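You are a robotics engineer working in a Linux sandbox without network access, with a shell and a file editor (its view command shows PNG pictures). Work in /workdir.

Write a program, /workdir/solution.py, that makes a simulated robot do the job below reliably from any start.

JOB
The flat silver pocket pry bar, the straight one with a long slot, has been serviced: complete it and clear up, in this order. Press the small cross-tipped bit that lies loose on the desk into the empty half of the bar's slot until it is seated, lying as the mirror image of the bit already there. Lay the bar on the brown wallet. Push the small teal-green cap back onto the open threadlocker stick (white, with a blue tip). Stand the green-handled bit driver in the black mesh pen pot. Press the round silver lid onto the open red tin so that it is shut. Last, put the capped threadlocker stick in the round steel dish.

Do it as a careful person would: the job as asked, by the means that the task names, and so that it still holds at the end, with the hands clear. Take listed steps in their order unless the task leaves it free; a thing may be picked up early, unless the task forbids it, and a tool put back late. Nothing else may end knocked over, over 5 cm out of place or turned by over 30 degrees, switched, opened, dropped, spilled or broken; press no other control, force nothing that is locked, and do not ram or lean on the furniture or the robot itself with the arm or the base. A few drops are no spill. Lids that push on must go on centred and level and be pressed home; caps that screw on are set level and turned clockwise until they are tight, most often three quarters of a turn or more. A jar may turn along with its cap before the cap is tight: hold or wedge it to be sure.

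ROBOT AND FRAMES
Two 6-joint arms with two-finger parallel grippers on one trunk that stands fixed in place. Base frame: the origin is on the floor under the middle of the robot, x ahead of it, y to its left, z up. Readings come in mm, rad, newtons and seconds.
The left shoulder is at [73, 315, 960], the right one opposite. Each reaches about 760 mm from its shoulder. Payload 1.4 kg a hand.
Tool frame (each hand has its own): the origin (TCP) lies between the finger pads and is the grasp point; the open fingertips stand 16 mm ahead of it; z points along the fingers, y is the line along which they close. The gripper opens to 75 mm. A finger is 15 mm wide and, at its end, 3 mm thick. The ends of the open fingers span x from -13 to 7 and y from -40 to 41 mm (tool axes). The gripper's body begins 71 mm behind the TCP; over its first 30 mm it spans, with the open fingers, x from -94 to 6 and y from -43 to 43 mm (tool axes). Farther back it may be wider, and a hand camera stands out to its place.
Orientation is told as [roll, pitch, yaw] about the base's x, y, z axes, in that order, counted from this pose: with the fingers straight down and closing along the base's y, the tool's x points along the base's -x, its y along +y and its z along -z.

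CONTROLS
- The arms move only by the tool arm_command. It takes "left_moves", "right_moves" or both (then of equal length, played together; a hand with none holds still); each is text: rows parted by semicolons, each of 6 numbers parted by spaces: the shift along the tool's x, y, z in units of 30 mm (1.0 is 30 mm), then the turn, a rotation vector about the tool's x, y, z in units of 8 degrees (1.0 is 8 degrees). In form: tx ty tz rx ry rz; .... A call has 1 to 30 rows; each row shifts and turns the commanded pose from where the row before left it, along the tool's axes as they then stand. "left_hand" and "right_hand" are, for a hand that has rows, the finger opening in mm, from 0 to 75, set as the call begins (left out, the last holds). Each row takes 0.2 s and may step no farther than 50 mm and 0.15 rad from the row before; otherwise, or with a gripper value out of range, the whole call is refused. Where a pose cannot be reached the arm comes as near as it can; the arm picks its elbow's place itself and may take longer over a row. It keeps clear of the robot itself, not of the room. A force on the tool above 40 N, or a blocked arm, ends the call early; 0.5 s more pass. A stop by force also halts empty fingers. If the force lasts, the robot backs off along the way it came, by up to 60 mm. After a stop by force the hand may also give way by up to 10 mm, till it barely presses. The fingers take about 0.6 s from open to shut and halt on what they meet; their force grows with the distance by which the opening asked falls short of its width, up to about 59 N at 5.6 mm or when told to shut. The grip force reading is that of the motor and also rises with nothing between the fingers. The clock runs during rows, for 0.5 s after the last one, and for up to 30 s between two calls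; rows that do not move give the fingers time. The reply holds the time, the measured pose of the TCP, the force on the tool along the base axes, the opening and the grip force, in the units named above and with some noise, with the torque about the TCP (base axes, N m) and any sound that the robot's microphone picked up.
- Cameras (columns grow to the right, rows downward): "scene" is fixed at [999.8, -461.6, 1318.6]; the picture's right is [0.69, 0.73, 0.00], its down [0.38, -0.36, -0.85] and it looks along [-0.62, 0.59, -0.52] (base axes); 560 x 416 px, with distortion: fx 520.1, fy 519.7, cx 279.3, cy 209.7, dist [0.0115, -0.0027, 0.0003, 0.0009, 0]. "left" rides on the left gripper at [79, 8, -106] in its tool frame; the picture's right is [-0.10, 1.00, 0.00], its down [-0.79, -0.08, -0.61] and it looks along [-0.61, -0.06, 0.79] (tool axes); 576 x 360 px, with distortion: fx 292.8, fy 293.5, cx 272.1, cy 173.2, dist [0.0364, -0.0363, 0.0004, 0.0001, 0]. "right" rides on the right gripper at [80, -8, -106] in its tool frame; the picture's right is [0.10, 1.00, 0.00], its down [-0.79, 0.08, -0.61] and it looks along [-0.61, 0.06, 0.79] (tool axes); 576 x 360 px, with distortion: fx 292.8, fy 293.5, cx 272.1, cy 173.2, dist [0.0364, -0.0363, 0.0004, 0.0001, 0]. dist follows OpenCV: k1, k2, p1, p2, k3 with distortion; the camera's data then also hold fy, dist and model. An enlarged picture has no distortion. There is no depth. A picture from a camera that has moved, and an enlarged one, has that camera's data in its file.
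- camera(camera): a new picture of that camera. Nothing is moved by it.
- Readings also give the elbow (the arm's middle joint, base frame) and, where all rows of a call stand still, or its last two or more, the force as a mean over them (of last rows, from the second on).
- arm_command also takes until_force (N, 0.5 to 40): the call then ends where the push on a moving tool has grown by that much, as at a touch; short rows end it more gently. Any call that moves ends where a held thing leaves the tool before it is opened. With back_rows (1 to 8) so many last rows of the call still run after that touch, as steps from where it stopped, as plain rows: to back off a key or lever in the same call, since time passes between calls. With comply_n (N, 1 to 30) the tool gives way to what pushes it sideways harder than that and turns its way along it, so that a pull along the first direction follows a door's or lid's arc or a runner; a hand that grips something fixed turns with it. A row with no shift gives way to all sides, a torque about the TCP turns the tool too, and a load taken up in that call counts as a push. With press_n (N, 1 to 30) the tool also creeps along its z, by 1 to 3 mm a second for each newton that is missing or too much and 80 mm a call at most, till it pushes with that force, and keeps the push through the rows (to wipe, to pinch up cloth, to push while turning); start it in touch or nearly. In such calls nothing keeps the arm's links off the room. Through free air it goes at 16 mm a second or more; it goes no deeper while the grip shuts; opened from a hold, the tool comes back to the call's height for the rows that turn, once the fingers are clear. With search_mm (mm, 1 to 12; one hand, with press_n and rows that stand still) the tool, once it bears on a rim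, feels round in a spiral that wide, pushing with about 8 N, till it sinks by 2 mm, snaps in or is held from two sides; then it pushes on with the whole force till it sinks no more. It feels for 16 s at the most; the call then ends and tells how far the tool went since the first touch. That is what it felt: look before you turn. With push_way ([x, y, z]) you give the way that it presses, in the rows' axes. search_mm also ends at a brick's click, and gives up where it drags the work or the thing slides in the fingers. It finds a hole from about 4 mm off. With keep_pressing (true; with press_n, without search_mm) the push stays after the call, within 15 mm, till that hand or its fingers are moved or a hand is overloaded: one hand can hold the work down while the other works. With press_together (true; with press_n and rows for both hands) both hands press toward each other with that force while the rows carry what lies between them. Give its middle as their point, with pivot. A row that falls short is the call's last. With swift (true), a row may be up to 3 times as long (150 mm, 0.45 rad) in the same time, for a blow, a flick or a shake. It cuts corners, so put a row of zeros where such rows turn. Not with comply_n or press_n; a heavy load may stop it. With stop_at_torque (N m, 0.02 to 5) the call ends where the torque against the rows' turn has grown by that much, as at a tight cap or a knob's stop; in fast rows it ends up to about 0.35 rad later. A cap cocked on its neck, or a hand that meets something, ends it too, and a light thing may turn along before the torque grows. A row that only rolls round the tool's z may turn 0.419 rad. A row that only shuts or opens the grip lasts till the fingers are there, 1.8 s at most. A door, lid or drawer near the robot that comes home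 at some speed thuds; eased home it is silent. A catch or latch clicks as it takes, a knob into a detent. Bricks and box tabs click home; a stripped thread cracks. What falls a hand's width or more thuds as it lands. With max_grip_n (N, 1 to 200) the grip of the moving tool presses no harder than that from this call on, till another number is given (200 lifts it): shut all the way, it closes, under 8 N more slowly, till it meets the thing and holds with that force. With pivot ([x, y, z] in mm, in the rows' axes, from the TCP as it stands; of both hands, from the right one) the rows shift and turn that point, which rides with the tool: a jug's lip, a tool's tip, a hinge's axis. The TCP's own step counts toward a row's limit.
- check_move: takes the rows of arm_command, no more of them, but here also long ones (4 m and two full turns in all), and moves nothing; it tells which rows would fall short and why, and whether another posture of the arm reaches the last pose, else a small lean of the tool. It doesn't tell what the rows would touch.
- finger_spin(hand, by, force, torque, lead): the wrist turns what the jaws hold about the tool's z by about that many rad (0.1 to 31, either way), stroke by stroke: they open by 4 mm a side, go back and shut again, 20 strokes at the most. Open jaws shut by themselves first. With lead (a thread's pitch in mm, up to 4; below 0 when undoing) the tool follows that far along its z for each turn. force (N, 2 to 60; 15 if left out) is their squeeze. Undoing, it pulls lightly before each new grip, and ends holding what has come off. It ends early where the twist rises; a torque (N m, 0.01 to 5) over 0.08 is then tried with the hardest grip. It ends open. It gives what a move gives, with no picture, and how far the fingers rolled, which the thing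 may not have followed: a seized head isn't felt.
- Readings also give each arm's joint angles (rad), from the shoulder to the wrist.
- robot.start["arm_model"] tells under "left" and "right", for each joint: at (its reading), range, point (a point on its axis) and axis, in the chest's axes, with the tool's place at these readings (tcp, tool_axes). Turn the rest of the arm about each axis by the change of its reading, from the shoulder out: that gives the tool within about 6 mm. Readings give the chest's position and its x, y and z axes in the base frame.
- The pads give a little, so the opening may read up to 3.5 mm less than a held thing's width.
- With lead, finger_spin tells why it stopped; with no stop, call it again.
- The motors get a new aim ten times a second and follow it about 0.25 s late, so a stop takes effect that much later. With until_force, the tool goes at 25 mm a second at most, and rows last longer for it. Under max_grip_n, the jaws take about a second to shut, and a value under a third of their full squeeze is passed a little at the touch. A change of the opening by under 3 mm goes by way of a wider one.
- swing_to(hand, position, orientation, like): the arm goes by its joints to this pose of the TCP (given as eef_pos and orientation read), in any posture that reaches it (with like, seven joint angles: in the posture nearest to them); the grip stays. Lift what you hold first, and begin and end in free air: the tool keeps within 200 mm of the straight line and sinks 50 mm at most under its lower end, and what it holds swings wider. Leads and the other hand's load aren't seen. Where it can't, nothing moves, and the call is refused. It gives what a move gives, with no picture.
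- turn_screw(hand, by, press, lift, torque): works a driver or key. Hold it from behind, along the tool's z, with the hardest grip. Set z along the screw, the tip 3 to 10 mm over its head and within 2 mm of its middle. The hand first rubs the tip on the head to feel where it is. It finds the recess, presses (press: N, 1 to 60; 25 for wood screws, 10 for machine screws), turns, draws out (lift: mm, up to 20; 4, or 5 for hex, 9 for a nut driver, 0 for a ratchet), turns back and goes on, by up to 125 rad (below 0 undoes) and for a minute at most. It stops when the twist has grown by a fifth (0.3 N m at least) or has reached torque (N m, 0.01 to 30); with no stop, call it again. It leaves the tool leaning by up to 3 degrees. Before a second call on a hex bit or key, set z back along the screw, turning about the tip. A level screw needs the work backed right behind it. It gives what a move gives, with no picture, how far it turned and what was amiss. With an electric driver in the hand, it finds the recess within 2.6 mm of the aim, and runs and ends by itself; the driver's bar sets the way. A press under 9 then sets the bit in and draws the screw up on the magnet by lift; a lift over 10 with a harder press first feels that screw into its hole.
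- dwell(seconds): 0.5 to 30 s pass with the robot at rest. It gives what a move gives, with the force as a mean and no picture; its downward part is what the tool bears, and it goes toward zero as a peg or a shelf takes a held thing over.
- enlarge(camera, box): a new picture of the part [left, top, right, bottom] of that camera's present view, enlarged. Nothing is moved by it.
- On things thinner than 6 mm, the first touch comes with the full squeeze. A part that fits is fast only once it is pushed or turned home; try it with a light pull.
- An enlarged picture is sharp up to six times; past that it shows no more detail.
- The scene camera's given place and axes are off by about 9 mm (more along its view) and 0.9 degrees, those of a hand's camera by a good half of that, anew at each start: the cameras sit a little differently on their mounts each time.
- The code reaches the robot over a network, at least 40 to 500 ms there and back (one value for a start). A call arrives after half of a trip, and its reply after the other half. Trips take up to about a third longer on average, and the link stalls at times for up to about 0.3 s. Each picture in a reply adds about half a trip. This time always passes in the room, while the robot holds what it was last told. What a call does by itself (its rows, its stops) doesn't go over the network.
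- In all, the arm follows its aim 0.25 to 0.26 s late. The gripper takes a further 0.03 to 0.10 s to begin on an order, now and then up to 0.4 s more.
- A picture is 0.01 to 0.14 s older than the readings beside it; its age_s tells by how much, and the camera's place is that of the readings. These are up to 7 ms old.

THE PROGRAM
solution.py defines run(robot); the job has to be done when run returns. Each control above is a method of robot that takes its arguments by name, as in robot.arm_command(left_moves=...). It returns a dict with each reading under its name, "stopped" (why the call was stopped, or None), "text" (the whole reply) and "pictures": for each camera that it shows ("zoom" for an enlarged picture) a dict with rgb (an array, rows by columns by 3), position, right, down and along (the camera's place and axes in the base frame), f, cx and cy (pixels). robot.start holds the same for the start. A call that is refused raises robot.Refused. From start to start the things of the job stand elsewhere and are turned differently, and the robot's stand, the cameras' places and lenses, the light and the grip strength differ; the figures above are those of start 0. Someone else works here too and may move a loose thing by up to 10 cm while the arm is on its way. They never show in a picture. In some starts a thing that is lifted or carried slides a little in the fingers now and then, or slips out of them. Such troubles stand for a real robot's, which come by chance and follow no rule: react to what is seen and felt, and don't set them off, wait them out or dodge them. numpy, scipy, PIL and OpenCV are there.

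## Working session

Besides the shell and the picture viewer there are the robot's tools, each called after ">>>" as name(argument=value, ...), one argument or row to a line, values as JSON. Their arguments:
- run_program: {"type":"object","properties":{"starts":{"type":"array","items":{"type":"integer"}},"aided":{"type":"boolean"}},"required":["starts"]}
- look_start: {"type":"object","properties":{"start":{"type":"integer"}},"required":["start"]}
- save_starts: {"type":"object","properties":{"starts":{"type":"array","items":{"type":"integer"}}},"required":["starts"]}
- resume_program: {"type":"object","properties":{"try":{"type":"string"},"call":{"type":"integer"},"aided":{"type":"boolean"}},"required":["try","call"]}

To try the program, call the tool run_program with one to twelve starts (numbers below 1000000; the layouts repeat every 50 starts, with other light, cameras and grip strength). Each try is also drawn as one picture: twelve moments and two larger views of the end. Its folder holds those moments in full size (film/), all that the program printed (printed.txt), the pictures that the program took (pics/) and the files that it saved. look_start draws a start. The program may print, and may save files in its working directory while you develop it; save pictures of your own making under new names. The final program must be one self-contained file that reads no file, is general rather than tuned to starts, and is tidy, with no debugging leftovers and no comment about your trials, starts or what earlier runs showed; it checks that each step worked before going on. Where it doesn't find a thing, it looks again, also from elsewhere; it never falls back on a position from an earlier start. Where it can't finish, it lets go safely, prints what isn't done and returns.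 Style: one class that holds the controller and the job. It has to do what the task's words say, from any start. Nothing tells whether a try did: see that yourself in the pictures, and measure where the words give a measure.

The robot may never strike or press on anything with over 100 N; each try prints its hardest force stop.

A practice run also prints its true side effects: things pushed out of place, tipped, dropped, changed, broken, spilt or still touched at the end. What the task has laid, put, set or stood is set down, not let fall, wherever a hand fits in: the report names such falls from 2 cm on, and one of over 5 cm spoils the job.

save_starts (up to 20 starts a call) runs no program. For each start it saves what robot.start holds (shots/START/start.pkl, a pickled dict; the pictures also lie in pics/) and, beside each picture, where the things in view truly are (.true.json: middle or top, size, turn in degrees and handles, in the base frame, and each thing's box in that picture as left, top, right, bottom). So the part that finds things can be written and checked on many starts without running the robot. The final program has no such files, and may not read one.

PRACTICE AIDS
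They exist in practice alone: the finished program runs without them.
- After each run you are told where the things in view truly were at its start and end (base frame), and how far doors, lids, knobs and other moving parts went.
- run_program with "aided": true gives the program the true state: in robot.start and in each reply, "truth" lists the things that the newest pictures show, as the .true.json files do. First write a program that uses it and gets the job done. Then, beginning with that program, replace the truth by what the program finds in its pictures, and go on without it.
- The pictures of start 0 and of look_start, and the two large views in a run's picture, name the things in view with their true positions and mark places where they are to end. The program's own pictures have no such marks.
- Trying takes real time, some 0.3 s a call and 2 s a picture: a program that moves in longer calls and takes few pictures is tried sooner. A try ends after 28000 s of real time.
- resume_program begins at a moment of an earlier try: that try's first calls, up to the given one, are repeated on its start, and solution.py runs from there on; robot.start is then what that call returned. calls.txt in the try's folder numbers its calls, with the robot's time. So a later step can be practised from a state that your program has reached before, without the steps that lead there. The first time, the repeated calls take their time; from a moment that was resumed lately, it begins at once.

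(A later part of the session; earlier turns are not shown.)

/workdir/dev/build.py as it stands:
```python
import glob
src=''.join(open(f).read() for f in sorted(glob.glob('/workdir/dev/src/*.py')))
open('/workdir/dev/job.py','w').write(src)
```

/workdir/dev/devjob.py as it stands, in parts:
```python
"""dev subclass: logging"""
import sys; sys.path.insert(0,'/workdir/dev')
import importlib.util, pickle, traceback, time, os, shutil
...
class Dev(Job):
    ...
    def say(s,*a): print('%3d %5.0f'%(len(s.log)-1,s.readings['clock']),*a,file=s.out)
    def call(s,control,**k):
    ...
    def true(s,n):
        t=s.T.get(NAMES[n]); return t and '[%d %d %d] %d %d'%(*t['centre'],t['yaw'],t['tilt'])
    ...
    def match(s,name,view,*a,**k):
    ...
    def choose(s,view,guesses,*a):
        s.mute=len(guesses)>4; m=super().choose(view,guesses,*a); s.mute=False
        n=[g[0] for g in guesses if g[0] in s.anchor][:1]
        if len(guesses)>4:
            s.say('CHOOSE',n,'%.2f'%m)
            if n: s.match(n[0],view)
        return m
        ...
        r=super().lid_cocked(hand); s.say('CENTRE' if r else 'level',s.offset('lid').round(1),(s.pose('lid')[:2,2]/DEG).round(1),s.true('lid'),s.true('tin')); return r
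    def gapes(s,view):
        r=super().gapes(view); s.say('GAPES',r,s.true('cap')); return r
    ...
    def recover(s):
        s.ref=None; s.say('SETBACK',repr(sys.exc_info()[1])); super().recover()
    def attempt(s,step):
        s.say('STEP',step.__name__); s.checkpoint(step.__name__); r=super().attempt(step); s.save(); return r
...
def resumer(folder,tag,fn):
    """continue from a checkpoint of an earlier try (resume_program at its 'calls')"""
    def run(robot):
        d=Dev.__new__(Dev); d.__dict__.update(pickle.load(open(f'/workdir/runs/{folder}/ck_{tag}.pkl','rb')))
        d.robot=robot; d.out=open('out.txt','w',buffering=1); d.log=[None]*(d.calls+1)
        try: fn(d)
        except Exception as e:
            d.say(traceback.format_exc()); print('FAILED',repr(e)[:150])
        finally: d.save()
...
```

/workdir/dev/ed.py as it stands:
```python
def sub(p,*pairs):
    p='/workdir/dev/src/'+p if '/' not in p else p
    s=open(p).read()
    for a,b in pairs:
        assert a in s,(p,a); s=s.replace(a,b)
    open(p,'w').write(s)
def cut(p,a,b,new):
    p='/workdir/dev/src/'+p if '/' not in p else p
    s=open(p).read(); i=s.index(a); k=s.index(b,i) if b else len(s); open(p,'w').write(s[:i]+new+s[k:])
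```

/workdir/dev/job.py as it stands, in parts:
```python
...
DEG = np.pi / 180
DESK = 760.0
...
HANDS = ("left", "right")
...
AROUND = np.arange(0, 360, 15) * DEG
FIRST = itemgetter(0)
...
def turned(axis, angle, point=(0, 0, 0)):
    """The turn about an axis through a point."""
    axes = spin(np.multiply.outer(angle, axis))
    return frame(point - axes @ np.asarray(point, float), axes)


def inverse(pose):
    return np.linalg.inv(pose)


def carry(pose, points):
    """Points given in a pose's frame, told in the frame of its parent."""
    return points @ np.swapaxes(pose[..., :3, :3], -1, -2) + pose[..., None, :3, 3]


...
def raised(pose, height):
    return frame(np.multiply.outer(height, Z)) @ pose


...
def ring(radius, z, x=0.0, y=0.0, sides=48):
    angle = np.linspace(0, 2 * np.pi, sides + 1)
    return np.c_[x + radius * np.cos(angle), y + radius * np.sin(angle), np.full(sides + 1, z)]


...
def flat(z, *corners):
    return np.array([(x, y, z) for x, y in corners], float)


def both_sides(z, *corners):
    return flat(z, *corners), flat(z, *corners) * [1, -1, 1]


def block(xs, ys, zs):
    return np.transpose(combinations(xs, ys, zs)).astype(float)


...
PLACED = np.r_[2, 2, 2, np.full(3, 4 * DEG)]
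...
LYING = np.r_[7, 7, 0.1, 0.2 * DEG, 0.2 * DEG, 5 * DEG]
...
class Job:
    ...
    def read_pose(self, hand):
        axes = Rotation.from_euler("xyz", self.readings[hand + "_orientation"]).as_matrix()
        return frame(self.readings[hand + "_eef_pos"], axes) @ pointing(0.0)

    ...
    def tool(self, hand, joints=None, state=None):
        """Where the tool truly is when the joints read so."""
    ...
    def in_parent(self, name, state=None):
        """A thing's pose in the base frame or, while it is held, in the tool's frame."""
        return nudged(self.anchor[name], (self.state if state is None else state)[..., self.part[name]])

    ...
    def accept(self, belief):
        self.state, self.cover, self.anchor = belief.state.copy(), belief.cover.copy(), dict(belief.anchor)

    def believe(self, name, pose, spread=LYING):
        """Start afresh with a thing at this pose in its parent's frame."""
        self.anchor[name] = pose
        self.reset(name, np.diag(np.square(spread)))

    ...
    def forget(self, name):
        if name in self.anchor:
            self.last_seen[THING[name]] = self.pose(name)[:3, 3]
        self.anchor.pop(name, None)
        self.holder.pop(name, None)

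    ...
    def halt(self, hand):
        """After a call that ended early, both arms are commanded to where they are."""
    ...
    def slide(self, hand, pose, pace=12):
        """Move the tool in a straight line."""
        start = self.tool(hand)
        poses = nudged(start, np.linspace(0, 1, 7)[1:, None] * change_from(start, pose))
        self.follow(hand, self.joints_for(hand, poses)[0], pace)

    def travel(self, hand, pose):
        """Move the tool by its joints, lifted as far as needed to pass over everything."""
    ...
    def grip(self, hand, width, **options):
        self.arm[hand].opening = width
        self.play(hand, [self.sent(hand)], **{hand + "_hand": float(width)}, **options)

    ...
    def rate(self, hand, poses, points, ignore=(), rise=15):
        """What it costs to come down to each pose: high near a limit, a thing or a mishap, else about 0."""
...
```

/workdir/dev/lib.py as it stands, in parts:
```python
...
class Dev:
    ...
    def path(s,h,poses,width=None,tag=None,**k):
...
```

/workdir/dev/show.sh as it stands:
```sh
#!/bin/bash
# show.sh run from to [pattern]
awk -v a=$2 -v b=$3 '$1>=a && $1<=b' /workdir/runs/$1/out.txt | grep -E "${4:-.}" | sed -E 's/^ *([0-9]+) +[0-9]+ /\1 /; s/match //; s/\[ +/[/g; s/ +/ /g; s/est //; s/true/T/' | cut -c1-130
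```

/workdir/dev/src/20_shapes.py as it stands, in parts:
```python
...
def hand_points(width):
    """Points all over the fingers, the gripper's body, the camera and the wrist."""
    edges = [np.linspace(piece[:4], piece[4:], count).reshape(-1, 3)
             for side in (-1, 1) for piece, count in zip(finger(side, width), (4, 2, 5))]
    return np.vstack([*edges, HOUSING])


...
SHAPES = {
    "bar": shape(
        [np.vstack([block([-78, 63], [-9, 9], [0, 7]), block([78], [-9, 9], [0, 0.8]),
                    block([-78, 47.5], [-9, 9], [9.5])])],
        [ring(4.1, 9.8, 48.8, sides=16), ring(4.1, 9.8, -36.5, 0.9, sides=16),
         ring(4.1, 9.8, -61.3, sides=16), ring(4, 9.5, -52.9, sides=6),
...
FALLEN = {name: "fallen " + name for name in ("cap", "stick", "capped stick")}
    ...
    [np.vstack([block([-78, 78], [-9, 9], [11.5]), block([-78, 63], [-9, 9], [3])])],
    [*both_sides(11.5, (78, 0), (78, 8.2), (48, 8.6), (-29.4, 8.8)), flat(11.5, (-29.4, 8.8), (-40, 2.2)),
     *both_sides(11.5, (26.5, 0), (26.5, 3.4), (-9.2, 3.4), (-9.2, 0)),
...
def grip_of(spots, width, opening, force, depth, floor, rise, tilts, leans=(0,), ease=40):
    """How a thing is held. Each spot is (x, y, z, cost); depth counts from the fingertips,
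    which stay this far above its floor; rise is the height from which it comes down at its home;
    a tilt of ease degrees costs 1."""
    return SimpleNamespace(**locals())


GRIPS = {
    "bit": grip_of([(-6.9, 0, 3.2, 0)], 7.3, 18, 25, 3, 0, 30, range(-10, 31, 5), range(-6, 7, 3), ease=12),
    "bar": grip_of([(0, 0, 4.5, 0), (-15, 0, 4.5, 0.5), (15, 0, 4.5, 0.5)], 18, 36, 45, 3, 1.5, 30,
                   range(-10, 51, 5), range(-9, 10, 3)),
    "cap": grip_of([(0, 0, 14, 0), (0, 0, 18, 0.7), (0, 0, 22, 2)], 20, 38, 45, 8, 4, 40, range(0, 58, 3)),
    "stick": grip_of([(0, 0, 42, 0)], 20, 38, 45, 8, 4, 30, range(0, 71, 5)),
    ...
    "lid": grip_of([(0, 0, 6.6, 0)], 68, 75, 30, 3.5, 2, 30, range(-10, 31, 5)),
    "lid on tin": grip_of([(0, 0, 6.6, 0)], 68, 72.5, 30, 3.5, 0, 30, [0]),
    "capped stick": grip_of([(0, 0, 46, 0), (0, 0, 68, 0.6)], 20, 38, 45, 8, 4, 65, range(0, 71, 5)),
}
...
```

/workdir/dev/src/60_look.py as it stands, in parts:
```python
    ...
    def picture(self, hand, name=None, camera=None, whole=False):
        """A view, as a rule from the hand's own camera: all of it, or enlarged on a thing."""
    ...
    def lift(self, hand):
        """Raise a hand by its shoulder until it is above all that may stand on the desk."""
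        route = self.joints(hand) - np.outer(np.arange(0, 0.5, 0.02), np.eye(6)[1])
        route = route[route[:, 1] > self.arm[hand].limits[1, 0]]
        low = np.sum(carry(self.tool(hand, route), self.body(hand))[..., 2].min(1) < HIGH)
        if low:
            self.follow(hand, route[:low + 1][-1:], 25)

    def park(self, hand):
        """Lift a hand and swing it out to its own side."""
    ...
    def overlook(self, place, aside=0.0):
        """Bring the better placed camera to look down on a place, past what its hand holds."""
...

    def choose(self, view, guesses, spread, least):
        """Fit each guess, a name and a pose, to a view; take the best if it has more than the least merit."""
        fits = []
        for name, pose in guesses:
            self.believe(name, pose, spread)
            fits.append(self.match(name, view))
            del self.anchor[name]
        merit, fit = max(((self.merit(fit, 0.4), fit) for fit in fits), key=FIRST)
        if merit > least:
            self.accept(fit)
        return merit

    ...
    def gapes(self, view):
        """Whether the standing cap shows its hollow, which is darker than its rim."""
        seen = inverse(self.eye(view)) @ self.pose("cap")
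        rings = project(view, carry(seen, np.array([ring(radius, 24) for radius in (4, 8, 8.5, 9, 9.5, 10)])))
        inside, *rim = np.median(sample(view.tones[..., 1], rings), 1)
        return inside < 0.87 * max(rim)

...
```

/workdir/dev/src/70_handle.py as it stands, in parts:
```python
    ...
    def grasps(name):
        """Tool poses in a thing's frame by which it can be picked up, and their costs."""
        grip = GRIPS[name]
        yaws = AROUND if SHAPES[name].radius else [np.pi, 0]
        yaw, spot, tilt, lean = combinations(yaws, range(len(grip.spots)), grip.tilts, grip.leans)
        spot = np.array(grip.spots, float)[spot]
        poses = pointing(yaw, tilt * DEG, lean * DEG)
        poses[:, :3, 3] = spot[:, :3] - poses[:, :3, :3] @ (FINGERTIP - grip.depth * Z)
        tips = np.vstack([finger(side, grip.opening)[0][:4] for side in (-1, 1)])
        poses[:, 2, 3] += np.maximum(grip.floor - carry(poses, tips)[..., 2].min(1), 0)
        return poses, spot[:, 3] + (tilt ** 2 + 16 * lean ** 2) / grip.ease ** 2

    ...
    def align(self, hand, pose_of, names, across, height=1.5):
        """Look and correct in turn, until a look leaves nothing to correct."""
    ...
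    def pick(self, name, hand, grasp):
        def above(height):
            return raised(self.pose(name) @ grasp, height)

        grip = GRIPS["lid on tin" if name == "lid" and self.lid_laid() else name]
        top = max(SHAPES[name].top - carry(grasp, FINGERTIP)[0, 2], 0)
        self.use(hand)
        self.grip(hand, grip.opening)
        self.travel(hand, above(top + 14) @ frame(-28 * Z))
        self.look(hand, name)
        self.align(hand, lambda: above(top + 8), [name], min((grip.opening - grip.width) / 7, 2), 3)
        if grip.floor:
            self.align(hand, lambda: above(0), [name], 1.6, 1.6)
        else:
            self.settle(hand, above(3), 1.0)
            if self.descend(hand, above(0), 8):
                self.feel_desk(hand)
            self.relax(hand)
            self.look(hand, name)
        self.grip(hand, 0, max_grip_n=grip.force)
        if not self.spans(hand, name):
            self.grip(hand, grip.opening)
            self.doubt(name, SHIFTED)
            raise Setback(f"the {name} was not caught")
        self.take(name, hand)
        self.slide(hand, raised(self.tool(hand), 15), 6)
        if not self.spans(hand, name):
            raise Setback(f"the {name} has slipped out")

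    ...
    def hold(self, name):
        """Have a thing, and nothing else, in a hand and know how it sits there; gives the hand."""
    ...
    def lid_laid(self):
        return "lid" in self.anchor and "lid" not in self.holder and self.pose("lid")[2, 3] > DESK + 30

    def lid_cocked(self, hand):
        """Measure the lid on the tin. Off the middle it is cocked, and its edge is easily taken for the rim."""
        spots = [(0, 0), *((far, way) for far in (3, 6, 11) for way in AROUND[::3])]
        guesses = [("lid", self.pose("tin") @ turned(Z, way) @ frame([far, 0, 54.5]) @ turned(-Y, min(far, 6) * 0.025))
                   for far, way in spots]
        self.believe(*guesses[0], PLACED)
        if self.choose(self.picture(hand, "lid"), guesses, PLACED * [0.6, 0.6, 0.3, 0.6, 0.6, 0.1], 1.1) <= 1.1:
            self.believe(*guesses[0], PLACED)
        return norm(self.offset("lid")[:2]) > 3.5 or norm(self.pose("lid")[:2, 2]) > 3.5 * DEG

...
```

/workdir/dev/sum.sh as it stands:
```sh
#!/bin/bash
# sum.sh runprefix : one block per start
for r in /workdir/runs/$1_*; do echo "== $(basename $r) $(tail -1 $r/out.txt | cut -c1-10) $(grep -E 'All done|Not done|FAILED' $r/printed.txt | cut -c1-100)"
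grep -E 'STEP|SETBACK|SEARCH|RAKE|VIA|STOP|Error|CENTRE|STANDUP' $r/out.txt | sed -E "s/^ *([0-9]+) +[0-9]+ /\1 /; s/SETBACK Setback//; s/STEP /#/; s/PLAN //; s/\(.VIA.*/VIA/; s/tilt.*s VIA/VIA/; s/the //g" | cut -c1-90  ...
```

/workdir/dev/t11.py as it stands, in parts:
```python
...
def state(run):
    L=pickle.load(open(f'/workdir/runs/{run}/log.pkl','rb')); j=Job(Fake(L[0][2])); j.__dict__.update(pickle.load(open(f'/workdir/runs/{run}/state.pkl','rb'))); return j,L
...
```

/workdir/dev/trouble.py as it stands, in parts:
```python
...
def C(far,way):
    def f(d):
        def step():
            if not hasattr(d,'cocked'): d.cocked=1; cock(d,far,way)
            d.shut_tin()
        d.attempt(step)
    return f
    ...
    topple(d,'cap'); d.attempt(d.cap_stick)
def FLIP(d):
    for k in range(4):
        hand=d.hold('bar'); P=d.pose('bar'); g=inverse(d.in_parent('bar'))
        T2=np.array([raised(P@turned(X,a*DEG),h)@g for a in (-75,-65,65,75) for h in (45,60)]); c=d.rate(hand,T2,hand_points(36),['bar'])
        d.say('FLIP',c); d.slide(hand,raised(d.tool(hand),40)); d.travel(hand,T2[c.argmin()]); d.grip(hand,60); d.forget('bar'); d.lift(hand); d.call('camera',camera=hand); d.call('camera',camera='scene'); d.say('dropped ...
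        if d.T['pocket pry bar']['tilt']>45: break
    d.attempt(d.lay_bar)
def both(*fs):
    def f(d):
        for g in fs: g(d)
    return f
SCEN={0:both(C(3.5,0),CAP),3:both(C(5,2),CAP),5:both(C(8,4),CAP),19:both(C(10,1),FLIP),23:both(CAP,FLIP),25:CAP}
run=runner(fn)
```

```bash
cd /workdir; dev/sum.sh 035 | cut -c1-1100; grep -h -E "GAPES|dropped|toppled" runs/035_*/out.txt | cut -c1-80
```

```text
== 035_start0 220   345  
35 #step;68 CENTRE [ 3.6 -0.1 54.5] [-4.8  0.4] [388 212 818] 74 4 [384 211 789] -51 0;143 #cap_stick;143 SEARCH cap ;149 STANDUP fallen cap [466 174 770] 144 90;
== 035_start19 680  1040  
33 #step;84 CENTRE [ 5.4  9.1 54.7] [-4.4 -6.5] [289 33 819] -13 9 [284 24 789] -60 0;105 ('lid was not caught');112 CENTRE [ 5.1  8.3 54.6] [-5.2 -8.9] [289 32 819] -13 10 [284 24 789] -59 0;133 ('lid was not caught');139 ('tin is not where it was');141 SEARCH tin ;224 ('tin is nowhere to be seen');225 SEARCH tin ;307 ('tin is nowhere to be seen');308 SEARCH tin ;390 ('tin is nowhere to be seen');391 SEARCH tin ;473 ('tin is nowhere to be seen');474 SEARCH tin ;558 ('tin is nowhere to be seen');578 SEARCH bar ;600 SEARCH bar ;626 SEARCH bar ;648 #lay_bar;648 SEARCH bar ;
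== 035_start23 282   638  
63 #cap_stick;63 SEARCH cap ;70 STANDUP fallen cap [499 -40 770] 143 90;70 fallen cap right VIA;181 SEARCH bar ;203 SEARCH bar ;228 SEARCH bar ;252 #lay_bar;252 SEARCH bar ;
== 035_start25 361   797  
57 #cap_stick;57 SEARCH cap ;63 STANDUP upturned cap [557 110 772] -76 180;63 upturned cap left VIA;111 STANDUP fallen cap [540 104 770] 2 90;144 ('fallen cap cannot be taken further as it is held');146 STANDUP fallen cap [543 113 770] 3 90;146 fallen cap left VIA;203 ('fallen cap cannot be taken further as it is held');205 STANDUP fallen cap [515 121 770] 6 90;205 fallen cap left VIA;260 STANDUP fallen cap [486 137 770] 36 90;260 fallen cap left VIA;
== 035_start3 239   500  
33 #step;64 CENTRE [-1.7  3.7 54.3] [ 2.2 -1.9] [355 15 818] -105 4 [357 12 789] -128 0;139 #cap_stick;139 SEARCH cap ;145 STANDUP fallen cap [561 60 770] 123 90;145 fallen cap right VIA;
== 035_start5 271   466  
35 #step;77 CENTRE [-4.9 -5.8 54.4] [4.6 5.2] [304 78 818] -30 8 [309 84 789] 139 0;151 #cap_stick;151 SEARCH cap ;157 STANDUP upturned cap [461 -51 772] 11 180;180 SEARCH cap ;186 STANDUP fallen cap [446 -32 770] 44 90;186 fallen cap right VIA;
143   216 toppled [466 174 770] 144 90
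175   280 GAPES False [469 168 772] 42 0
578   876 dropped [465 264 764] -43 0
600   916 dropped [458 269 764] -33 0
626   955 dropped [451 268 764] -26 0
648   991 dropped [448 268 764] -23 0
 63   141 toppled [499 -40 770] 143 90
120   324 GAPES False [518 -26 772] 38 0
181   431 dropped [460 394 764] -35 0
203   478 dropped [457 396 764] -24 0
228   529 dropped [455 398 764] -16 0
252   580 dropped [453 402 764] -6 0
 57   103 toppled [557 110 772] -76 180
 63   117 GAPES True [557 110 772] -76 180
317   744 GAPES False [457 132 772] -104 0
139   260 toppled [561 60 770] 123 90
199   429 GAPES False [491 45 772] -121 0
151   234 toppled [461 -51 772] 11 180
157   248 GAPES True [461 -51 772] 11 180
238   422 GAPES False [435 -3 772] 139 0
```

```bash
cd /workdir; dev/show.sh 035_start19 84 140 | cut -c1-130 | grep -v '^[0-9]* s f'; for r in 0 3 5; do grep -B7 'TAKE lid' runs/035_start$r/out.txt | tail -8 | cut -c1-130; done; grep -ho 'gape [0-9.]*' runs/035_*/out.txt | sort | uniq -c | tr '\n' ' '
```

```text
84 CHOOSE ['lid'] 1.67
84 r f661 lid sc0.76 q0.90 sh1.00 su0 [291.3 32.6 818.2] 47 8 T [289 33 819] -13 9
84 CENTRE [5.4 9.1 54.7] [-4.4 -6.5] [289 33 819] -13 9 [284 24 789] -60 0
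84 PLAN lid right tilt 10 [3. 1. 19.] 0.7s 
87 r f772 lid sc0.79 q0.92 sh1.00 su2 [291.1 32.6 818.1] 47 8 T [289 33 819] -13 9
88 settle 1 from [0.2 -0.8 -34.8] to [0.4 -0.3 -0.3] b [0.1 -0.1 -0.1]
89 r f681 lid sc0.78 q0.85 sh1.00 su1 [291.1 32.6 818.2] 47 8 T [289 33 819] -13 9
92 settle 3 from [0.8 -0.3 -0.1] to [0. -0.1 1.7] b [0.1 -0.6 -0.2]
93 r f686 lid sc0.77 q0.79 sh1.00 su0 [291.1 32.6 818.2] 47 8 T [289 33 819] -13 9
98 settle 5 from [0. -0.1 -7.1] to [-0.1 -0.5 -0.4] b [0.2 -0.2 -0.2]
99 [0.3 0.7 -1.2] F [3.6, 5.9, 0.1]
100 [-0.4 -0.5 -6. ] F [-1.2, -1.1, 0.3]
101 [0.5 0.8 -8.5] F [0.5, 0.7, 0.9]
101 descend False
103 r f632 lid sc0.76 q0.83 sh1.00 su1 [291.1 32.6 818.2] 46 8 T [289 33 819] -13 9
105 SETBACK Setback('the lid was not caught')
111 l f588 tin sc0.80 q0.52 sh0.61 su5 [285.9 23.6 788.5] 2 0 T [284 24 789] -59 0
111 l f588 tin sc0.77 q0.53 sh0.64 su3 [283.9 21.8 788.5] 0 0 T [284 24 789] -59 0
112 CHOOSE ['lid'] 1.66
112 l f687 lid sc0.78 q0.88 sh1.00 su1 [290.3 30. 817.9] 46 11 T [289 32 819] -13 10
112 CENTRE [5.1 8.3 54.6] [-5.2 -8.9] [289 32 819] -13 10 [284 24 789] -59 0
112 PLAN lid right tilt 0 [1. 0. 19.] 1.1s 
117 r f762 lid sc0.85 q0.93 sh1.00 su1 [290.1 30.1 818.1] 46 10 T [289 32 819] -13 10
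119 settle 2 from [3.3 3.3 -32.9] to [0.1 0.3 1.4] b [0.3 -0.3 0.1]
120 r f719 lid sc0.84 q0.90 sh1.00 su4 [290.2 30. 818. ] 46 10 T [289 32 819] -13 10
121 settle 1 from [0.7 -0.3 0.9] to [-0.1 0.1 1.2] b [0.3 -0.4 0.2]
122 r f723 lid sc0.83 q0.88 sh1.00 su4 [290.2 30. 818. ] 46 10 T [289 32 819] -13 10
123 settle 1 from [-0.5 0.2 1. ] to [-0.2 -0.1 0.8] b [0.3 -0.3 0.2]
124 r f723 lid sc0.85 q0.91 sh1.00 su1 [290.2 30. 818. ] 46 10 T [289 32 819] -13 10
126 settle 2 from [-0.1 0. -8. ] to [0.3 0.4 0.5] b [0.3 -0.3 0.1]
127 [-1. -1.7 -1.3] F [0.4, -0.4, 0.6]
128 [-1. -1.6 -6.5] F [1.6, 0.8, 0.5]
129 [-1.3 -2.1 -11.5] F [-1.3, -2.8, 0.0]
129 descend False
131 r f707 lid sc0.79 q0.89 sh1.00 su1 [290.2 30.1 818. ] 46 10 T [289 32 819] -13 10
133 SETBACK Setback('the lid was not caught')
139 l f634 tin sc0.21 q0.24 sh0.61 su10 [285.5 21.9 788.5] 2 0 T [340 -493 913] -153 3
139 l f634 tin sc0.25 q0.29 sh0.64 su7 [275.9 26.4 788.5] 1 0 T [340 -493 913] -153 3
139 SETBACK Setback('the tin is not where it was')
 74   119 settle 3 from [  2.2   0.5 -35.1] to [-0.3 -0.   0.3] b [-0.1  0.2 -0.3]
 75   119 match l f709 lid sc0.85 q0.81 sh1.00 su1 est [387.6 208.5 817.7] 0 5 true [388 212 818] 74 4
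 76   121 settle 1 from [-0.3  0.1 -8.8] to [-0.  -0.6  0.3] b [-0.1  0.2 -0.3]
 77   123     [0.4 0.2 1.3] F [4.0, -1.2, 3.0]
 78   124     [ 0.  -0.5  0.8] F [4.5, -1.3, 3.3]
 78   124 descend True
 80   125 match l f681 lid sc0.83 q0.72 sh1.00 su3 est [387.6 208.4 817.7] 0 5 true [387 210 819] 74 5
 81   127 TAKE lid width 68.8 [ 1.7  0.6 19.9]
 76   148 settle 2 from [-0.1 -0.5 -9.2] to [ 0.4 -0.5 -0.9] b [-0.1 -0.2  0.1]
 77   150     [ 0.5 -0.5  1.2] F [1.4, -1.2, 1.1]
 78   151     [ 0.3 -0.3  0.2] F [2.5, -1.8, 2.1]
 79   153     [ 0.  -0.3 -0.7] F [2.8, -2.6, 2.2]
 80   154     [-0.8 -1.4 -1.2] F [3.1, -2.4, 2.1]
 80   154 descend True
 82   156 match l f753 lid sc0.73 q0.86 sh1.00 su3 est [353.7  12.2 817.8] -180 4 true [355 14 818] -105 4
 83   158 TAKE lid width 68.8 [ 2.9  1.8 19.6]
 88   140 match r f819 lid sc0.83 q0.89 sh1.00 su2 est [306.2  78.9 817.8] -135 8 true [304 78 818] -30 8
 91   145 settle 3 from [-0.3  0.2 -7.8] to [0.3 0.4 0.3] b [-0.1 -0.1  0.1]
 92   146     [-0.3 -0.5 -0. ] F [1.0, 2.2, 1.3]
 93   148     [-0.6 -0.5 -1.3] F [-0.2, 0.8, 2.1]
 94   149     [-0.9 -0.3 -1.4] F [1.6, 2.9, 2.6]
 94   149 descend True
 96   150 match r f781 lid sc0.85 q0.87 sh1.00 su6 est [306.2  78.9 817.7] -135 8 true [304 78 818] -30 10
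 97   152 TAKE lid width 67.1 [ 2.1 -0.7 19.6]
      1 gape 0.32       2 gape 0.41       1 gape 0.59       1 gape 0.71       2 gape 0.73       2 gape 0.75       1 gape 0.82       1 gape 0.83       1 gape 0.86       1 gape 0.89       2 gape 0.90       1 gape 0.92       2 gape 0.99      13 gape 1.00      13 gape 1.01       4 gape 1.02       4 gape 1.03       1 gape 1.04       2 gape 1.05       1 gape 1.06       1 gape 1.07       1 gape 1.08 
```

```bash
cd /workdir; cat > /tmp/e4.py <<'EOF'
import sys; sys.path.insert(0,'/workdir/dev')
from ed import *
sub('20_shapes.py',('''    "lid on tin": grip_of([(0, 0, 6.6, 0)], 68, 72.5, 30, 3.5, 0, 30, [0]),
''',''))
sub('70_handle.py',('''        grip = GRIPS["lid on tin" if name == "lid" and self.lid_laid() else name]
''','''        grip = GRIPS[name]
'''),
('''        if grip.floor:
            self.align(hand, lambda: above(0)''','''        if name == "lid" and self.lid_laid():
            self.align(hand, lambda: above(1.2), [name], 1.6, 1.0)
        elif grip.floor:
            self.align(hand, lambda: above(0)'''))
sub('60_look.py',('inside < 0.87 * max(rim)','inside < 0.92 * max(rim)'))
sub('/workdir/dev/devjob.py',("""        d.robot=robot; d.out=""","""        old,S,C=d.part,d.state,d.cover
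        d.part={h:old[h] for h in HANDS}|{n:slice(60+6*k,66+6*k) for k,n in enumerate(['scene',*SHAPES,'glance'])}
        N=d.part['glance'].stop; a=np.concatenate([np.arange(N)[d.part[n]] for n in old]); b=np.concatenate([np.arange(len(S))[old[n]] for n in old])
        d.state=np.zeros(N); d.cover=np.zeros((N,N)); d.state[a]=S[b]; d.cover[np.ix_(a,a)]=C[np.ix_(b,b)]
        d.robot=robot; d.out="""))
EOF
python /tmp/e4.py; python dev/build.py; grep -h 'gape 0.[89]' runs/035_*/out.txt | cut -c11-130 | sort -k16 | head; cat > solution.py <<'EOF'
import sys; sys.path.insert(0,'/workdir/dev')
from devjob import *
def fn(d):
    d.arm['left'].opening=0; d.arm['left'].parked=False; d.call('dwell',seconds=0.5)
    for h in HANDS: d.arm[h].aim=d.read_pose(h)
    d.halt('left'); d.forget('bar'); d.recover(); d.attempt(d.lay_bar)
    for h in HANDS: d.park(h)
run=resumer('034_start20','lay_bar',fn)
EOF
```

```text
match r f1165 upturned cap sc0.85 q0.77 sh1.00 su1 est [462.8 -50.  772. ] -1 0 true [461 -51 772] 11 180 gape 0.86
match l f1101 upturned cap sc0.85 q0.70 sh1.00 su0 est [542.   84.4 772. ] 1 0 true [541 86 772] -76 180 gape 0.82
match l f1086 upturned cap sc0.90 q0.75 sh1.00 su0 est [558.  108.5 772. ] 0 0 true [557 110 772] -76 180 gape 0.83
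match r f1122 cap sc0.84 q0.94 sh1.00 su1 est [436.9  -1.7 772. ] -1 0 true [435 -3 772] 139 0 gape 0.90
match r f1233 cap sc0.73 q0.92 sh1.00 su1 est [436.8  -1.6 772. ] -1 0 true [435 -3 772] 139 0 gape 0.90
match l f1234 cap sc0.61 q0.83 sh1.00 su0 est [457.7 131.2 772. ] 1 0 true [457 132 772] -104 0 gape 0.99
match l f1182 cap sc0.88 q0.95 sh1.00 su5 est [619.8 -19.1 772. ] -0 0 true [619 -18 772] -45 0 gape 0.89
match l f1166 cap sc0.86 q0.95 sh1.00 su1 est [619.5 -18.9 772. ] -1 0 true [619 -18 772] -45 0 gape 0.92
match l f1158 cap sc0.77 q0.87 sh1.00 su1 est [623.8  53.6 772. ] 2 0 true [622 56 772] -45 0 gape 0.99
```

>>> resume_program(
  try="034_start20",
  call=100,
  aided=true,
)

```text
start 20: the program ran to its end; ended at 475 s after 134 calls; force stops 0; side effects: bar cover was dropped, not set down; pry bar was dropped, not set down; picture: runs/036_start20/film.png
truly, at the start (base frame, mm): pocket pry bar middle [499.0, 286.0, 764.0], turned -47.0 degrees; wallet middle [619.0, 159.0, 769.0], turned -138.0 degrees; threadlocker stick middle [395.0, -118.0, 794.0], turned 36.0 degrees; magnetic bit handle middle [459.0, -78.0, 771.0], turned -66.0 degrees; pen pot middle [665.0, -316.0, 809.0], turned 108.0 degrees; lever-lid tin middle [448.0, 71.0, 789.0], turned -53.0 degrees; steel parts dish middle [704.0, 11.0, 781.0], turned 29.0 degrees; socket-end screw middle [457.0, 331.0, 767.0], turned -47.0 degrees; notch screw middle [474.0, 314.0, 767.0], turned -47.0 degrees; pry bar cover plate middle [490.0, 295.0, 768.0], turned -47.0 degrees; flat bit middle [491.0, 294.0, 766.0], turned -47.0 degrees; tip-end screw middle [532.0, 251.0, 767.0], turned -47.0 degrees; cross bit middle [427.0, 158.0, 763.0], turned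 -45.0 degrees; tin lid middle [346.0, 106.0, 764.0], turned -45.0 degrees; threadlocker cap middle [590.0, -117.0, 772.0], turned -45.0 degrees; vernier calliper middle [92.0, 519.0, 763.0], turned -45.0 degrees
truly, at the end (base frame, mm): pocket pry bar middle [618.0, 160.0, 782.0], turned -3.0 degrees; wallet middle [619.0, 159.0, 769.0], turned -138.0 degrees; threadlocker stick middle [395.0, -118.0, 794.0], turned 36.0 degrees; magnetic bit handle middle [459.0, -78.0, 771.0], turned -66.0 degrees; pen pot middle [665.0, -316.0, 809.0], turned 108.0 degrees; lever-lid tin middle [448.0, 71.0, 789.0], turned -53.0 degrees; steel parts dish middle [704.0, 11.0, 781.0], turned 29.0 degrees; vernier calliper middle [92.0, 519.0, 763.0], turned -45.0 degrees; calliper slide middle [67.0, 561.0, 764.0], slid to -0.0 (shut 0.0, open 100.0); kitchen scale tare button middle [59.0, 691.0, 779.0], slid to -0.0 (shut 0.0, open 2.0); tin lid middle [346.0, 106.0, 764.0], turned -45.0 degrees; kitchen scale middle [77.0, 791.0, 769.0], turned -43.0 degrees; notch screw middle [582.0, 163.0, 785.0], turned -3.0 degrees
truly, parts that move: kitchen scale tare button slides from 0 (shut) to 2 (open) mm: -0 at the start, -0 to -0 on the way, -0 at the end; calliper slide slides from 0 (shut) to 100 (open) mm: -0 at the start, -0 to -0 on the way, -0 at the end
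the upturned bar is not where it was
```

```bash
cd /workdir; cut -c1-170 runs/036_start20/out.txt | head -70; cat runs/036_start20/printed.txt | tail -5
```

```text
 89   189 SETBACK None
 91   193 STEP lay_bar
 91   193 SEARCH bar 
 98   207 match l f1216 bar sc0.23 q0.20 sh0.99 su27 est [815.3 383.2 763.5] 136 0 true [604 343 936] 5 6
 98   207 match l f1216 bar sc0.24 q0.21 sh0.99 su16 est [818.3 377.4 763.5] -44 0 true [604 343 936] 5 6
 98   207 match l f1216 upturned bar sc0.25 q0.20 sh1.00 su22 est [812.3 379.5 767.2] 120 0 true [604 343 936] 5 6
 98   207 match l f1216 upturned bar sc0.31 q0.22 sh1.00 su7 est [825.4 362.9 767.2] -46 0 true [604 343 936] 5 6
100   212 match bar not in view
100   212 match bar not in view
100   212 match upturned bar not in view
100   212 match upturned bar not in view
102   216 match l f650 bar sc0.21 q0.24 sh0.67 su18 est [425.3  98.1 763.5] 6 0 true [369 105 903] -32 28
102   216 match l f650 bar sc0.25 q0.28 sh0.47 su14 est [420.6  95.6 763.5] -175 0 true [369 105 903] -32 28
102   216 match l f650 upturned bar sc0.22 q0.30 sh0.53 su13 est [408.8  80.1 767.3] -2 0 true [369 105 903] -32 28
102   216 match l f650 upturned bar sc0.18 q0.26 sh0.61 su6 est [409.2  86.  767.3] -176 0 true [369 105 903] -32 28
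169   353 match r f750 bar sc0.46 q0.31 sh0.99 su9 est [230.8  10.4 763.5] 135 0 true [348 497 934] 33 14
169   353 match r f750 bar sc0.48 q0.25 sh0.99 su11 est [226.6  14.4 763.5] -44 0 true [348 497 934] 33 14
169   353 match r f750 upturned bar sc0.55 q0.45 sh0.99 su10 est [227.4  17.5 767.3] 135 0 true [348 497 934] 33 14
169   353 match r f750 upturned bar sc0.57 q0.43 sh1.00 su8 est [229.6  15.3 767.3] -45 0 true [348 497 934] 33 14
171   357 match r f593 bar sc0.59 q0.42 sh0.98 su3 est [239.   15.7 763.5] 135 0 true [348 497 934] 33 14
171   357 match r f593 bar sc0.50 q0.41 sh0.99 su4 est [240.3  14.4 763.5] -45 0 true [348 497 934] 33 14
171   357 match r f593 upturned bar sc0.70 q0.56 sh0.96 su7 est [240.3  13.7 767.2] 135 0 true [348 497 934] 33 14
171   357 match r f593 upturned bar sc0.70 q0.74 sh0.93 su7 est [241.2  12.8 767.2] -45 0 true [348 497 934] 33 14
171   357 PLAN upturned bar left tilt 12 [19.  1. 20.] 4.2s ('VIA', array([269.,   1.]), -90)
173   370 SOUND thud, thud
175   375 match l f609 upturned bar sc0.42 q0.32 sh0.57 su5 est [243.2  14.4 767.2] -45 0 true [346 496 764] 33 0
175   375 match l f609 upturned bar sc0.50 q0.49 sh0.52 su6 est [250.   18.  767.2] -45 0 true [346 496 764] 33 0
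175   375 SETBACK Setback('the upturned bar is not where it was')
177   380 SEARCH bar 
184   401 match r f702 bar sc0.19 q0.28 sh0.99 su12 est [ 501.9 -410.4  763.5] 42 0 true [346 496 764] 33 0
184   401 match r f702 bar sc0.18 q0.30 sh0.99 su9 est [ 501.  -410.5  763.5] -138 0 true [346 496 764] 33 0
184   401 match r f702 upturned bar sc0.26 q0.36 sh1.00 su15 est [ 499.7 -408.6  767.2] 44 0 true [346 496 764] 33 0
184   401 match r f702 upturned bar sc0.16 q0.39 sh1.00 su15 est [ 498.3 -410.5  767.2] -135 0 true [346 496 764] 33 0
186   406 match r f756 bar sc0.42 q0.46 sh0.99 su9 est [ 417.5 -176.2  763.5] 134 0 true [346 496 764] 33 0
186   406 match r f756 bar sc0.39 q0.51 sh0.99 su14 est [ 427.7 -187.3  763.5] -45 0 true [346 496 764] 33 0
186   406 match r f756 upturned bar sc0.54 q0.49 sh1.00 su11 est [ 431.7 -185.1  767.3] 135 0 true [346 496 764] 33 0
186   406 match r f756 upturned bar sc0.54 q0.51 sh1.00 su10 est [ 431.  -184.4  767.3] -46 0 true [346 496 764] 33 0
188   410 match r f653 bar sc0.41 q0.37 sh0.99 su17 est [ 433.7 -192.   763.5] 136 0 true [346 496 764] 33 0
188   410 match r f653 bar sc0.42 q0.30 sh0.99 su12 est [ 428.6 -186.8  763.5] -45 0 true [346 496 764] 33 0
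188   410 match r f653 upturned bar sc0.52 q0.49 sh1.00 su9 est [ 418.3 -173.4  767.3] 135 0 true [346 496 764] 33 0
188   410 match r f653 upturned bar sc0.56 q0.48 sh1.00 su15 est [ 409.8 -164.7  767.3] -46 0 true [346 496 764] 33 0
190   416 match r f585 bar sc0.46 q0.34 sh0.92 su14 est [ 417.8 -159.5  763.5] 135 0 true [346 496 764] 33 0
190   416 match r f585 bar sc0.44 q0.26 sh0.82 su8 est [ 421.4 -163.   763.5] -46 0 true [346 496 764] 33 0
190   416 match r f585 upturned bar sc0.47 q0.56 sh0.81 su16 est [ 418.2 -160.7  767.2] 134 0 true [346 496 764] 33 0
190   416 match r f585 upturned bar sc0.50 q0.50 sh0.81 su11 est [ 422.  -164.1  767.2] -46 0 true [346 496 764] 33 0
193   425 match l f596 bar sc0.76 q0.92 sh0.96 su2 est [345.3 493.  763.5] 33 0 true [346 496 764] 33 0
193   425 match l f596 bar sc0.63 q0.71 sh1.00 su1 est [342.  490.9 763.5] -147 0 true [346 496 764] 33 0
193   425 match l f596 upturned bar sc0.76 q0.68 sh0.90 su2 est [342.2 491.1 767.2] 33 0 true [346 496 764] 33 0
193   425 match l f596 upturned bar sc0.80 q0.68 sh0.90 su1 est [340.4 489.8 767.3] -147 0 true [346 496 764] 33 0
193   425 PLAN bar left tilt 30 [-5.  0. 19.] 0.6s 
196   431 match l f872 bar sc0.77 q0.92 sh0.55 su1 est [345.2 493.2 763.5] 33 0 true [346 496 764] 33 0
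197   434 settle 1 from [ 11.3   7.  -32.6] to [-1.5 -1.2 -1.7] b [-0.1 -0.4  0. ]
198   434 match l f880 bar sc0.78 q0.79 sh0.51 su2 est [345.  493.3 763.5] 33 0 true [346 496 764] 33 0
201   440 settle 3 from [ -1.5  -0.9 -14.4] to [-0.7 -0.6 -1.2] b [-0.1 -0.   0. ]
202   440 match l f966 bar sc0.74 q0.84 sh0.49 su0 est [345.  493.4 763.5] 33 0 true [346 496 764] 33 0
203   443 TAKE bar width 17.6 [ 6.4 -0.2 19.7]
205   445 match l f864 bar sc0.67 q0.81 sh0.47 su0 est [341.5 491.5 775.5] 33 0 true [342 494 775] 33 1
207   451 match l f900 bar sc0.71 q0.72 sh0.47 su0 est [612.1 157.1 808.2] -4 1 true [610 155 810] -4 2
208   451 match l f549 wallet sc0.87 q0.88 sh0.66 su5 est [616.9 159.1 769. ] 41 0 true [619 159 769] -138 0
211   458 settle 3 from [  5.8   3.9 -21.3] to [ 0.  -0.   1.6] b [-0.2 -0.2 -0.7]
212   459     [-1.1  0.3 -1.7] F [-0.3, 0.5, -0.3]
213   461     [ 1.  -0.3 -3. ] F [3.7, -1.0, 1.9]
214   462     [ 1.1 -0.3 -3.1] F [5.2, -0.7, 1.9]
214   462 descend True
214   462 RELEASE bar [ 0.7 -1.  14.9]
218   467 match l f737 bar sc0.81 q0.93 sh0.49 su0 est [618.1 158.7 778.5] -3 0 true [618 160 782] -3 0
219   467 match l f546 wallet sc0.89 q0.84 sh0.51 su4 est [616.5 158.7 769. ] 41 0 true [619 159 769] -138 0
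the upturned bar is not where it was
```

```bash
cd /workdir; grep -h -B1 GAPES runs/035_*/out.txt | grep -o 'true.*gape.*'; python - <<'EOF'
import cv2, numpy as np
H=cv2.getPerspectiveTransform(np.float32([(77,68),(55,226),(1395,458),(1335,597)]),np.float32([(78,-8.2),(78,8.2),(-78,-9),(-78,9)]))
print(cv2.perspectiveTransform(np.float32([[(383,194),(360,293),(983,365),(904,452),(1336,470),(1290,557),(396,194)]]),H)[0].round(1))
EOF
```

```text
true [469 168 772] 42 0 gape 1.00
true [518 -26 772] 38 0 gape 1.00
true [557 110 772] -76 180 gape 0.59
true [457 132 772] -104 0 gape 0.99
true [491 45 772] -121 0 gape 1.00
true [461 -51 772] 11 180 gape 0.32
true [435 -3 772] 139 0 gape 1.01
[[ 44.9  -4.8]
 [ 45.1   6.1]
 [-25.4  -5.6]
 [-19.7   6.4]
 [-71.5  -5.7]
 [-70.3   5.8]
 [ 43.5  -5.2]]
```

```bash
cd /workdir; cat > /tmp/e5.py <<'EOF'
import sys; sys.path.insert(0,'/workdir/dev')
from ed import *
cut('20_shapes.py','    [*both_sides(11.5, (78, 0)','THING = ','''    [*(ring(1.5, 11.5, x, y, sides=8) for x, y in ((45, -5.5), (45, 5.7), (-25.4, -5.7), (-19.7, 6))),
     *both_sides(11.5, (78, 0), (78, 8.2), (62, 8.4)), *both_sides(11.5, (25, 8.8), (-8, 8.8)),
     *both_sides(11.5, (26.5, 0), (26.5, 3.4), (-9.2, 3.4), (-9.2, 0)),
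     *both_sides(11.5, (-62, 8.8), (-74, 8.8), (-77.5, 5.5), (-76, 2), (-66.8, 2), (-66.8, 0)),
     flat(11.5, (-29.4, 8.6), (-40, 2.1), (-44, 2.8), (-46, 5.8))],
    silhouette=False, focus=block([-47, 54], [-9, 9], [11.5]), sure=1.25)
''')
L='60_look.py'
cut(L,'    def choose(self, view','    def gapes','''    def choose(self, view, guesses, spread):
        """Fit each guess, a name and a pose, to a view, and take the best if it is sure.

        Gives the name that was taken, if any, and whether any guess fitted at all.
        """
        fits = []
        for name, pose in guesses:
            self.believe(name, pose, spread)
            fit = self.match(name, view)
            fits.append((self.merit(fit, 0.4), name, fit))
            del self.anchor[name]
        merit, name, fit = max(fits, key=FIRST)
        if merit > SHAPES[name].sure:
            self.accept(fit)
        return name if name in self.anchor else None, merit > 0

    def confirm(self, name, pose):
        """Check a sighting from close by, if in doubt from other sides too, and which way it lies."""
        kinds = [name, "upturned bar"] if name == "bar" and name in self.taken_at else [name]
        turns = (0, np.pi) if name in ("bar", "bit", "driver") else (0,)
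        guesses = [(kind, pose @ turned(Z, turn)) for kind in kinds for turn in turns]
        if name == "cap":
            guesses += [(FALLEN[name], pose @ turned(Z, turn)) for turn in AROUND]
        for aside in (0.0, 0.9, -0.9):
            hand = self.overlook(pose[:3, 3], aside)
            self.believe(name, pose)
            view = self.picture(hand, name, whole=True)
            kind, fitted = self.choose(view, guesses, LYING)
            if kind or not fitted:
                break
        if kind == "cap" and kind in self.taken_at and self.gapes(view):
            self.believe("upturned cap", self.pose(kind), LYING / 3)
            self.forget(kind)
        return bool(kind)

''')
sub(L,('inside < 0.92 * max(rim)','inside < 0.8 * max(rim)'))
sub('70_handle.py',('''        if self.choose(self.picture(hand, "lid"), guesses, PLACED * [0.6, 0.6, 0.3, 0.6, 0.6, 0.1], 1.1) <= 1.1:
''','''        if not self.choose(self.picture(hand, "lid"), guesses, PLACED * [0.6, 0.6, 0.3, 0.6, 0.6, 0.1])[0]:
'''))
D='/workdir/dev/devjob.py'
sub(D,("s.say('CHOOSE',n,'%.2f'%m)","s.say('CHOOSE',m)"))
T='/workdir/dev/trouble.py'
cut(T,'def FLIP(d):','def both','''def FLIP(d):
    for k in range(3):
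        hand=d.hold('bar'); P=d.pose('bar'); g=inverse(d.in_parent('bar')); T2=[]
        for y in AROUND[::2]:
            for ax in (X,Y):
                for a in (-150,-130,130,150):
                    for h in (70,100,130,160):
                        Q=raised(P@turned(Z,y)@turned(ax,a*DEG),h)
                        if carry(Q,SHAPES['bar'].points)[:,2].min()>DESK+30: T2.append((Q@g,h/50+(ax is Y)*2))
        T2,c=map(np.array,zip(*T2)); c=c+d.rate(hand,T2,hand_points(36),['bar'])
        d.say('FLIP',c.min(),T2[c.argmin()][:3,3]); d.slide(hand,raised(d.tool(hand),100)); d.travel(hand,T2[c.argmin()]); d.grip(hand,70); d.forget('bar'); d.lift(hand); d.park(hand); d.call('camera',camera='scene'); d.say('dropped',d.true('bar'))
        if d.T['pocket pry bar']['tilt']>45: break
    d.attempt(d.lay_bar)
''')
cut(T,'SCEN=','run=runner','''SCEN={19:both(C(10,1),FLIP),23:both(C(7,5),FLIP),5:both(C(4,3),FLIP)}
''')
EOF
python /tmp/e5.py; python dev/build.py; grep -n "sure" dev/src/20_shapes.py | cut -c1-140; cat > solution.py <<'EOF'
import sys; sys.path.insert(0,'/workdir/dev')
from trouble import *
EOF
cd /tmp/w; python -c "
import sys; sys.path.insert(0,'/workdir/dev'); from trouble import *"
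```

```text
3:def shape(solids, lines=(), near=(), far=(), grain=0.5, silhouette=True, hollow=False, radius=0, focus=None, sure=0.9):
6:    The grain is how true to life they are (mm); a fit of more merit than sure is no mishap.
10:        solids=[solid(s) for s in solids], grain=grain, silhouette=silhouette, hollow=hollow, sure=sure,
58:        silhouette=False, focus=block([-32, 54], [-9, 9], [9.5]), sure=1.1),
62:        both_sides(6.36, (-12.5, 0), (-12.5, 1.83), (-1.3, 1.83), (-1.3, 0)), grain=0.25, sure=1.1),
97:    silhouette=False, focus=block([-47, 54], [-9, 9], [11.5]), sure=1.25)
```

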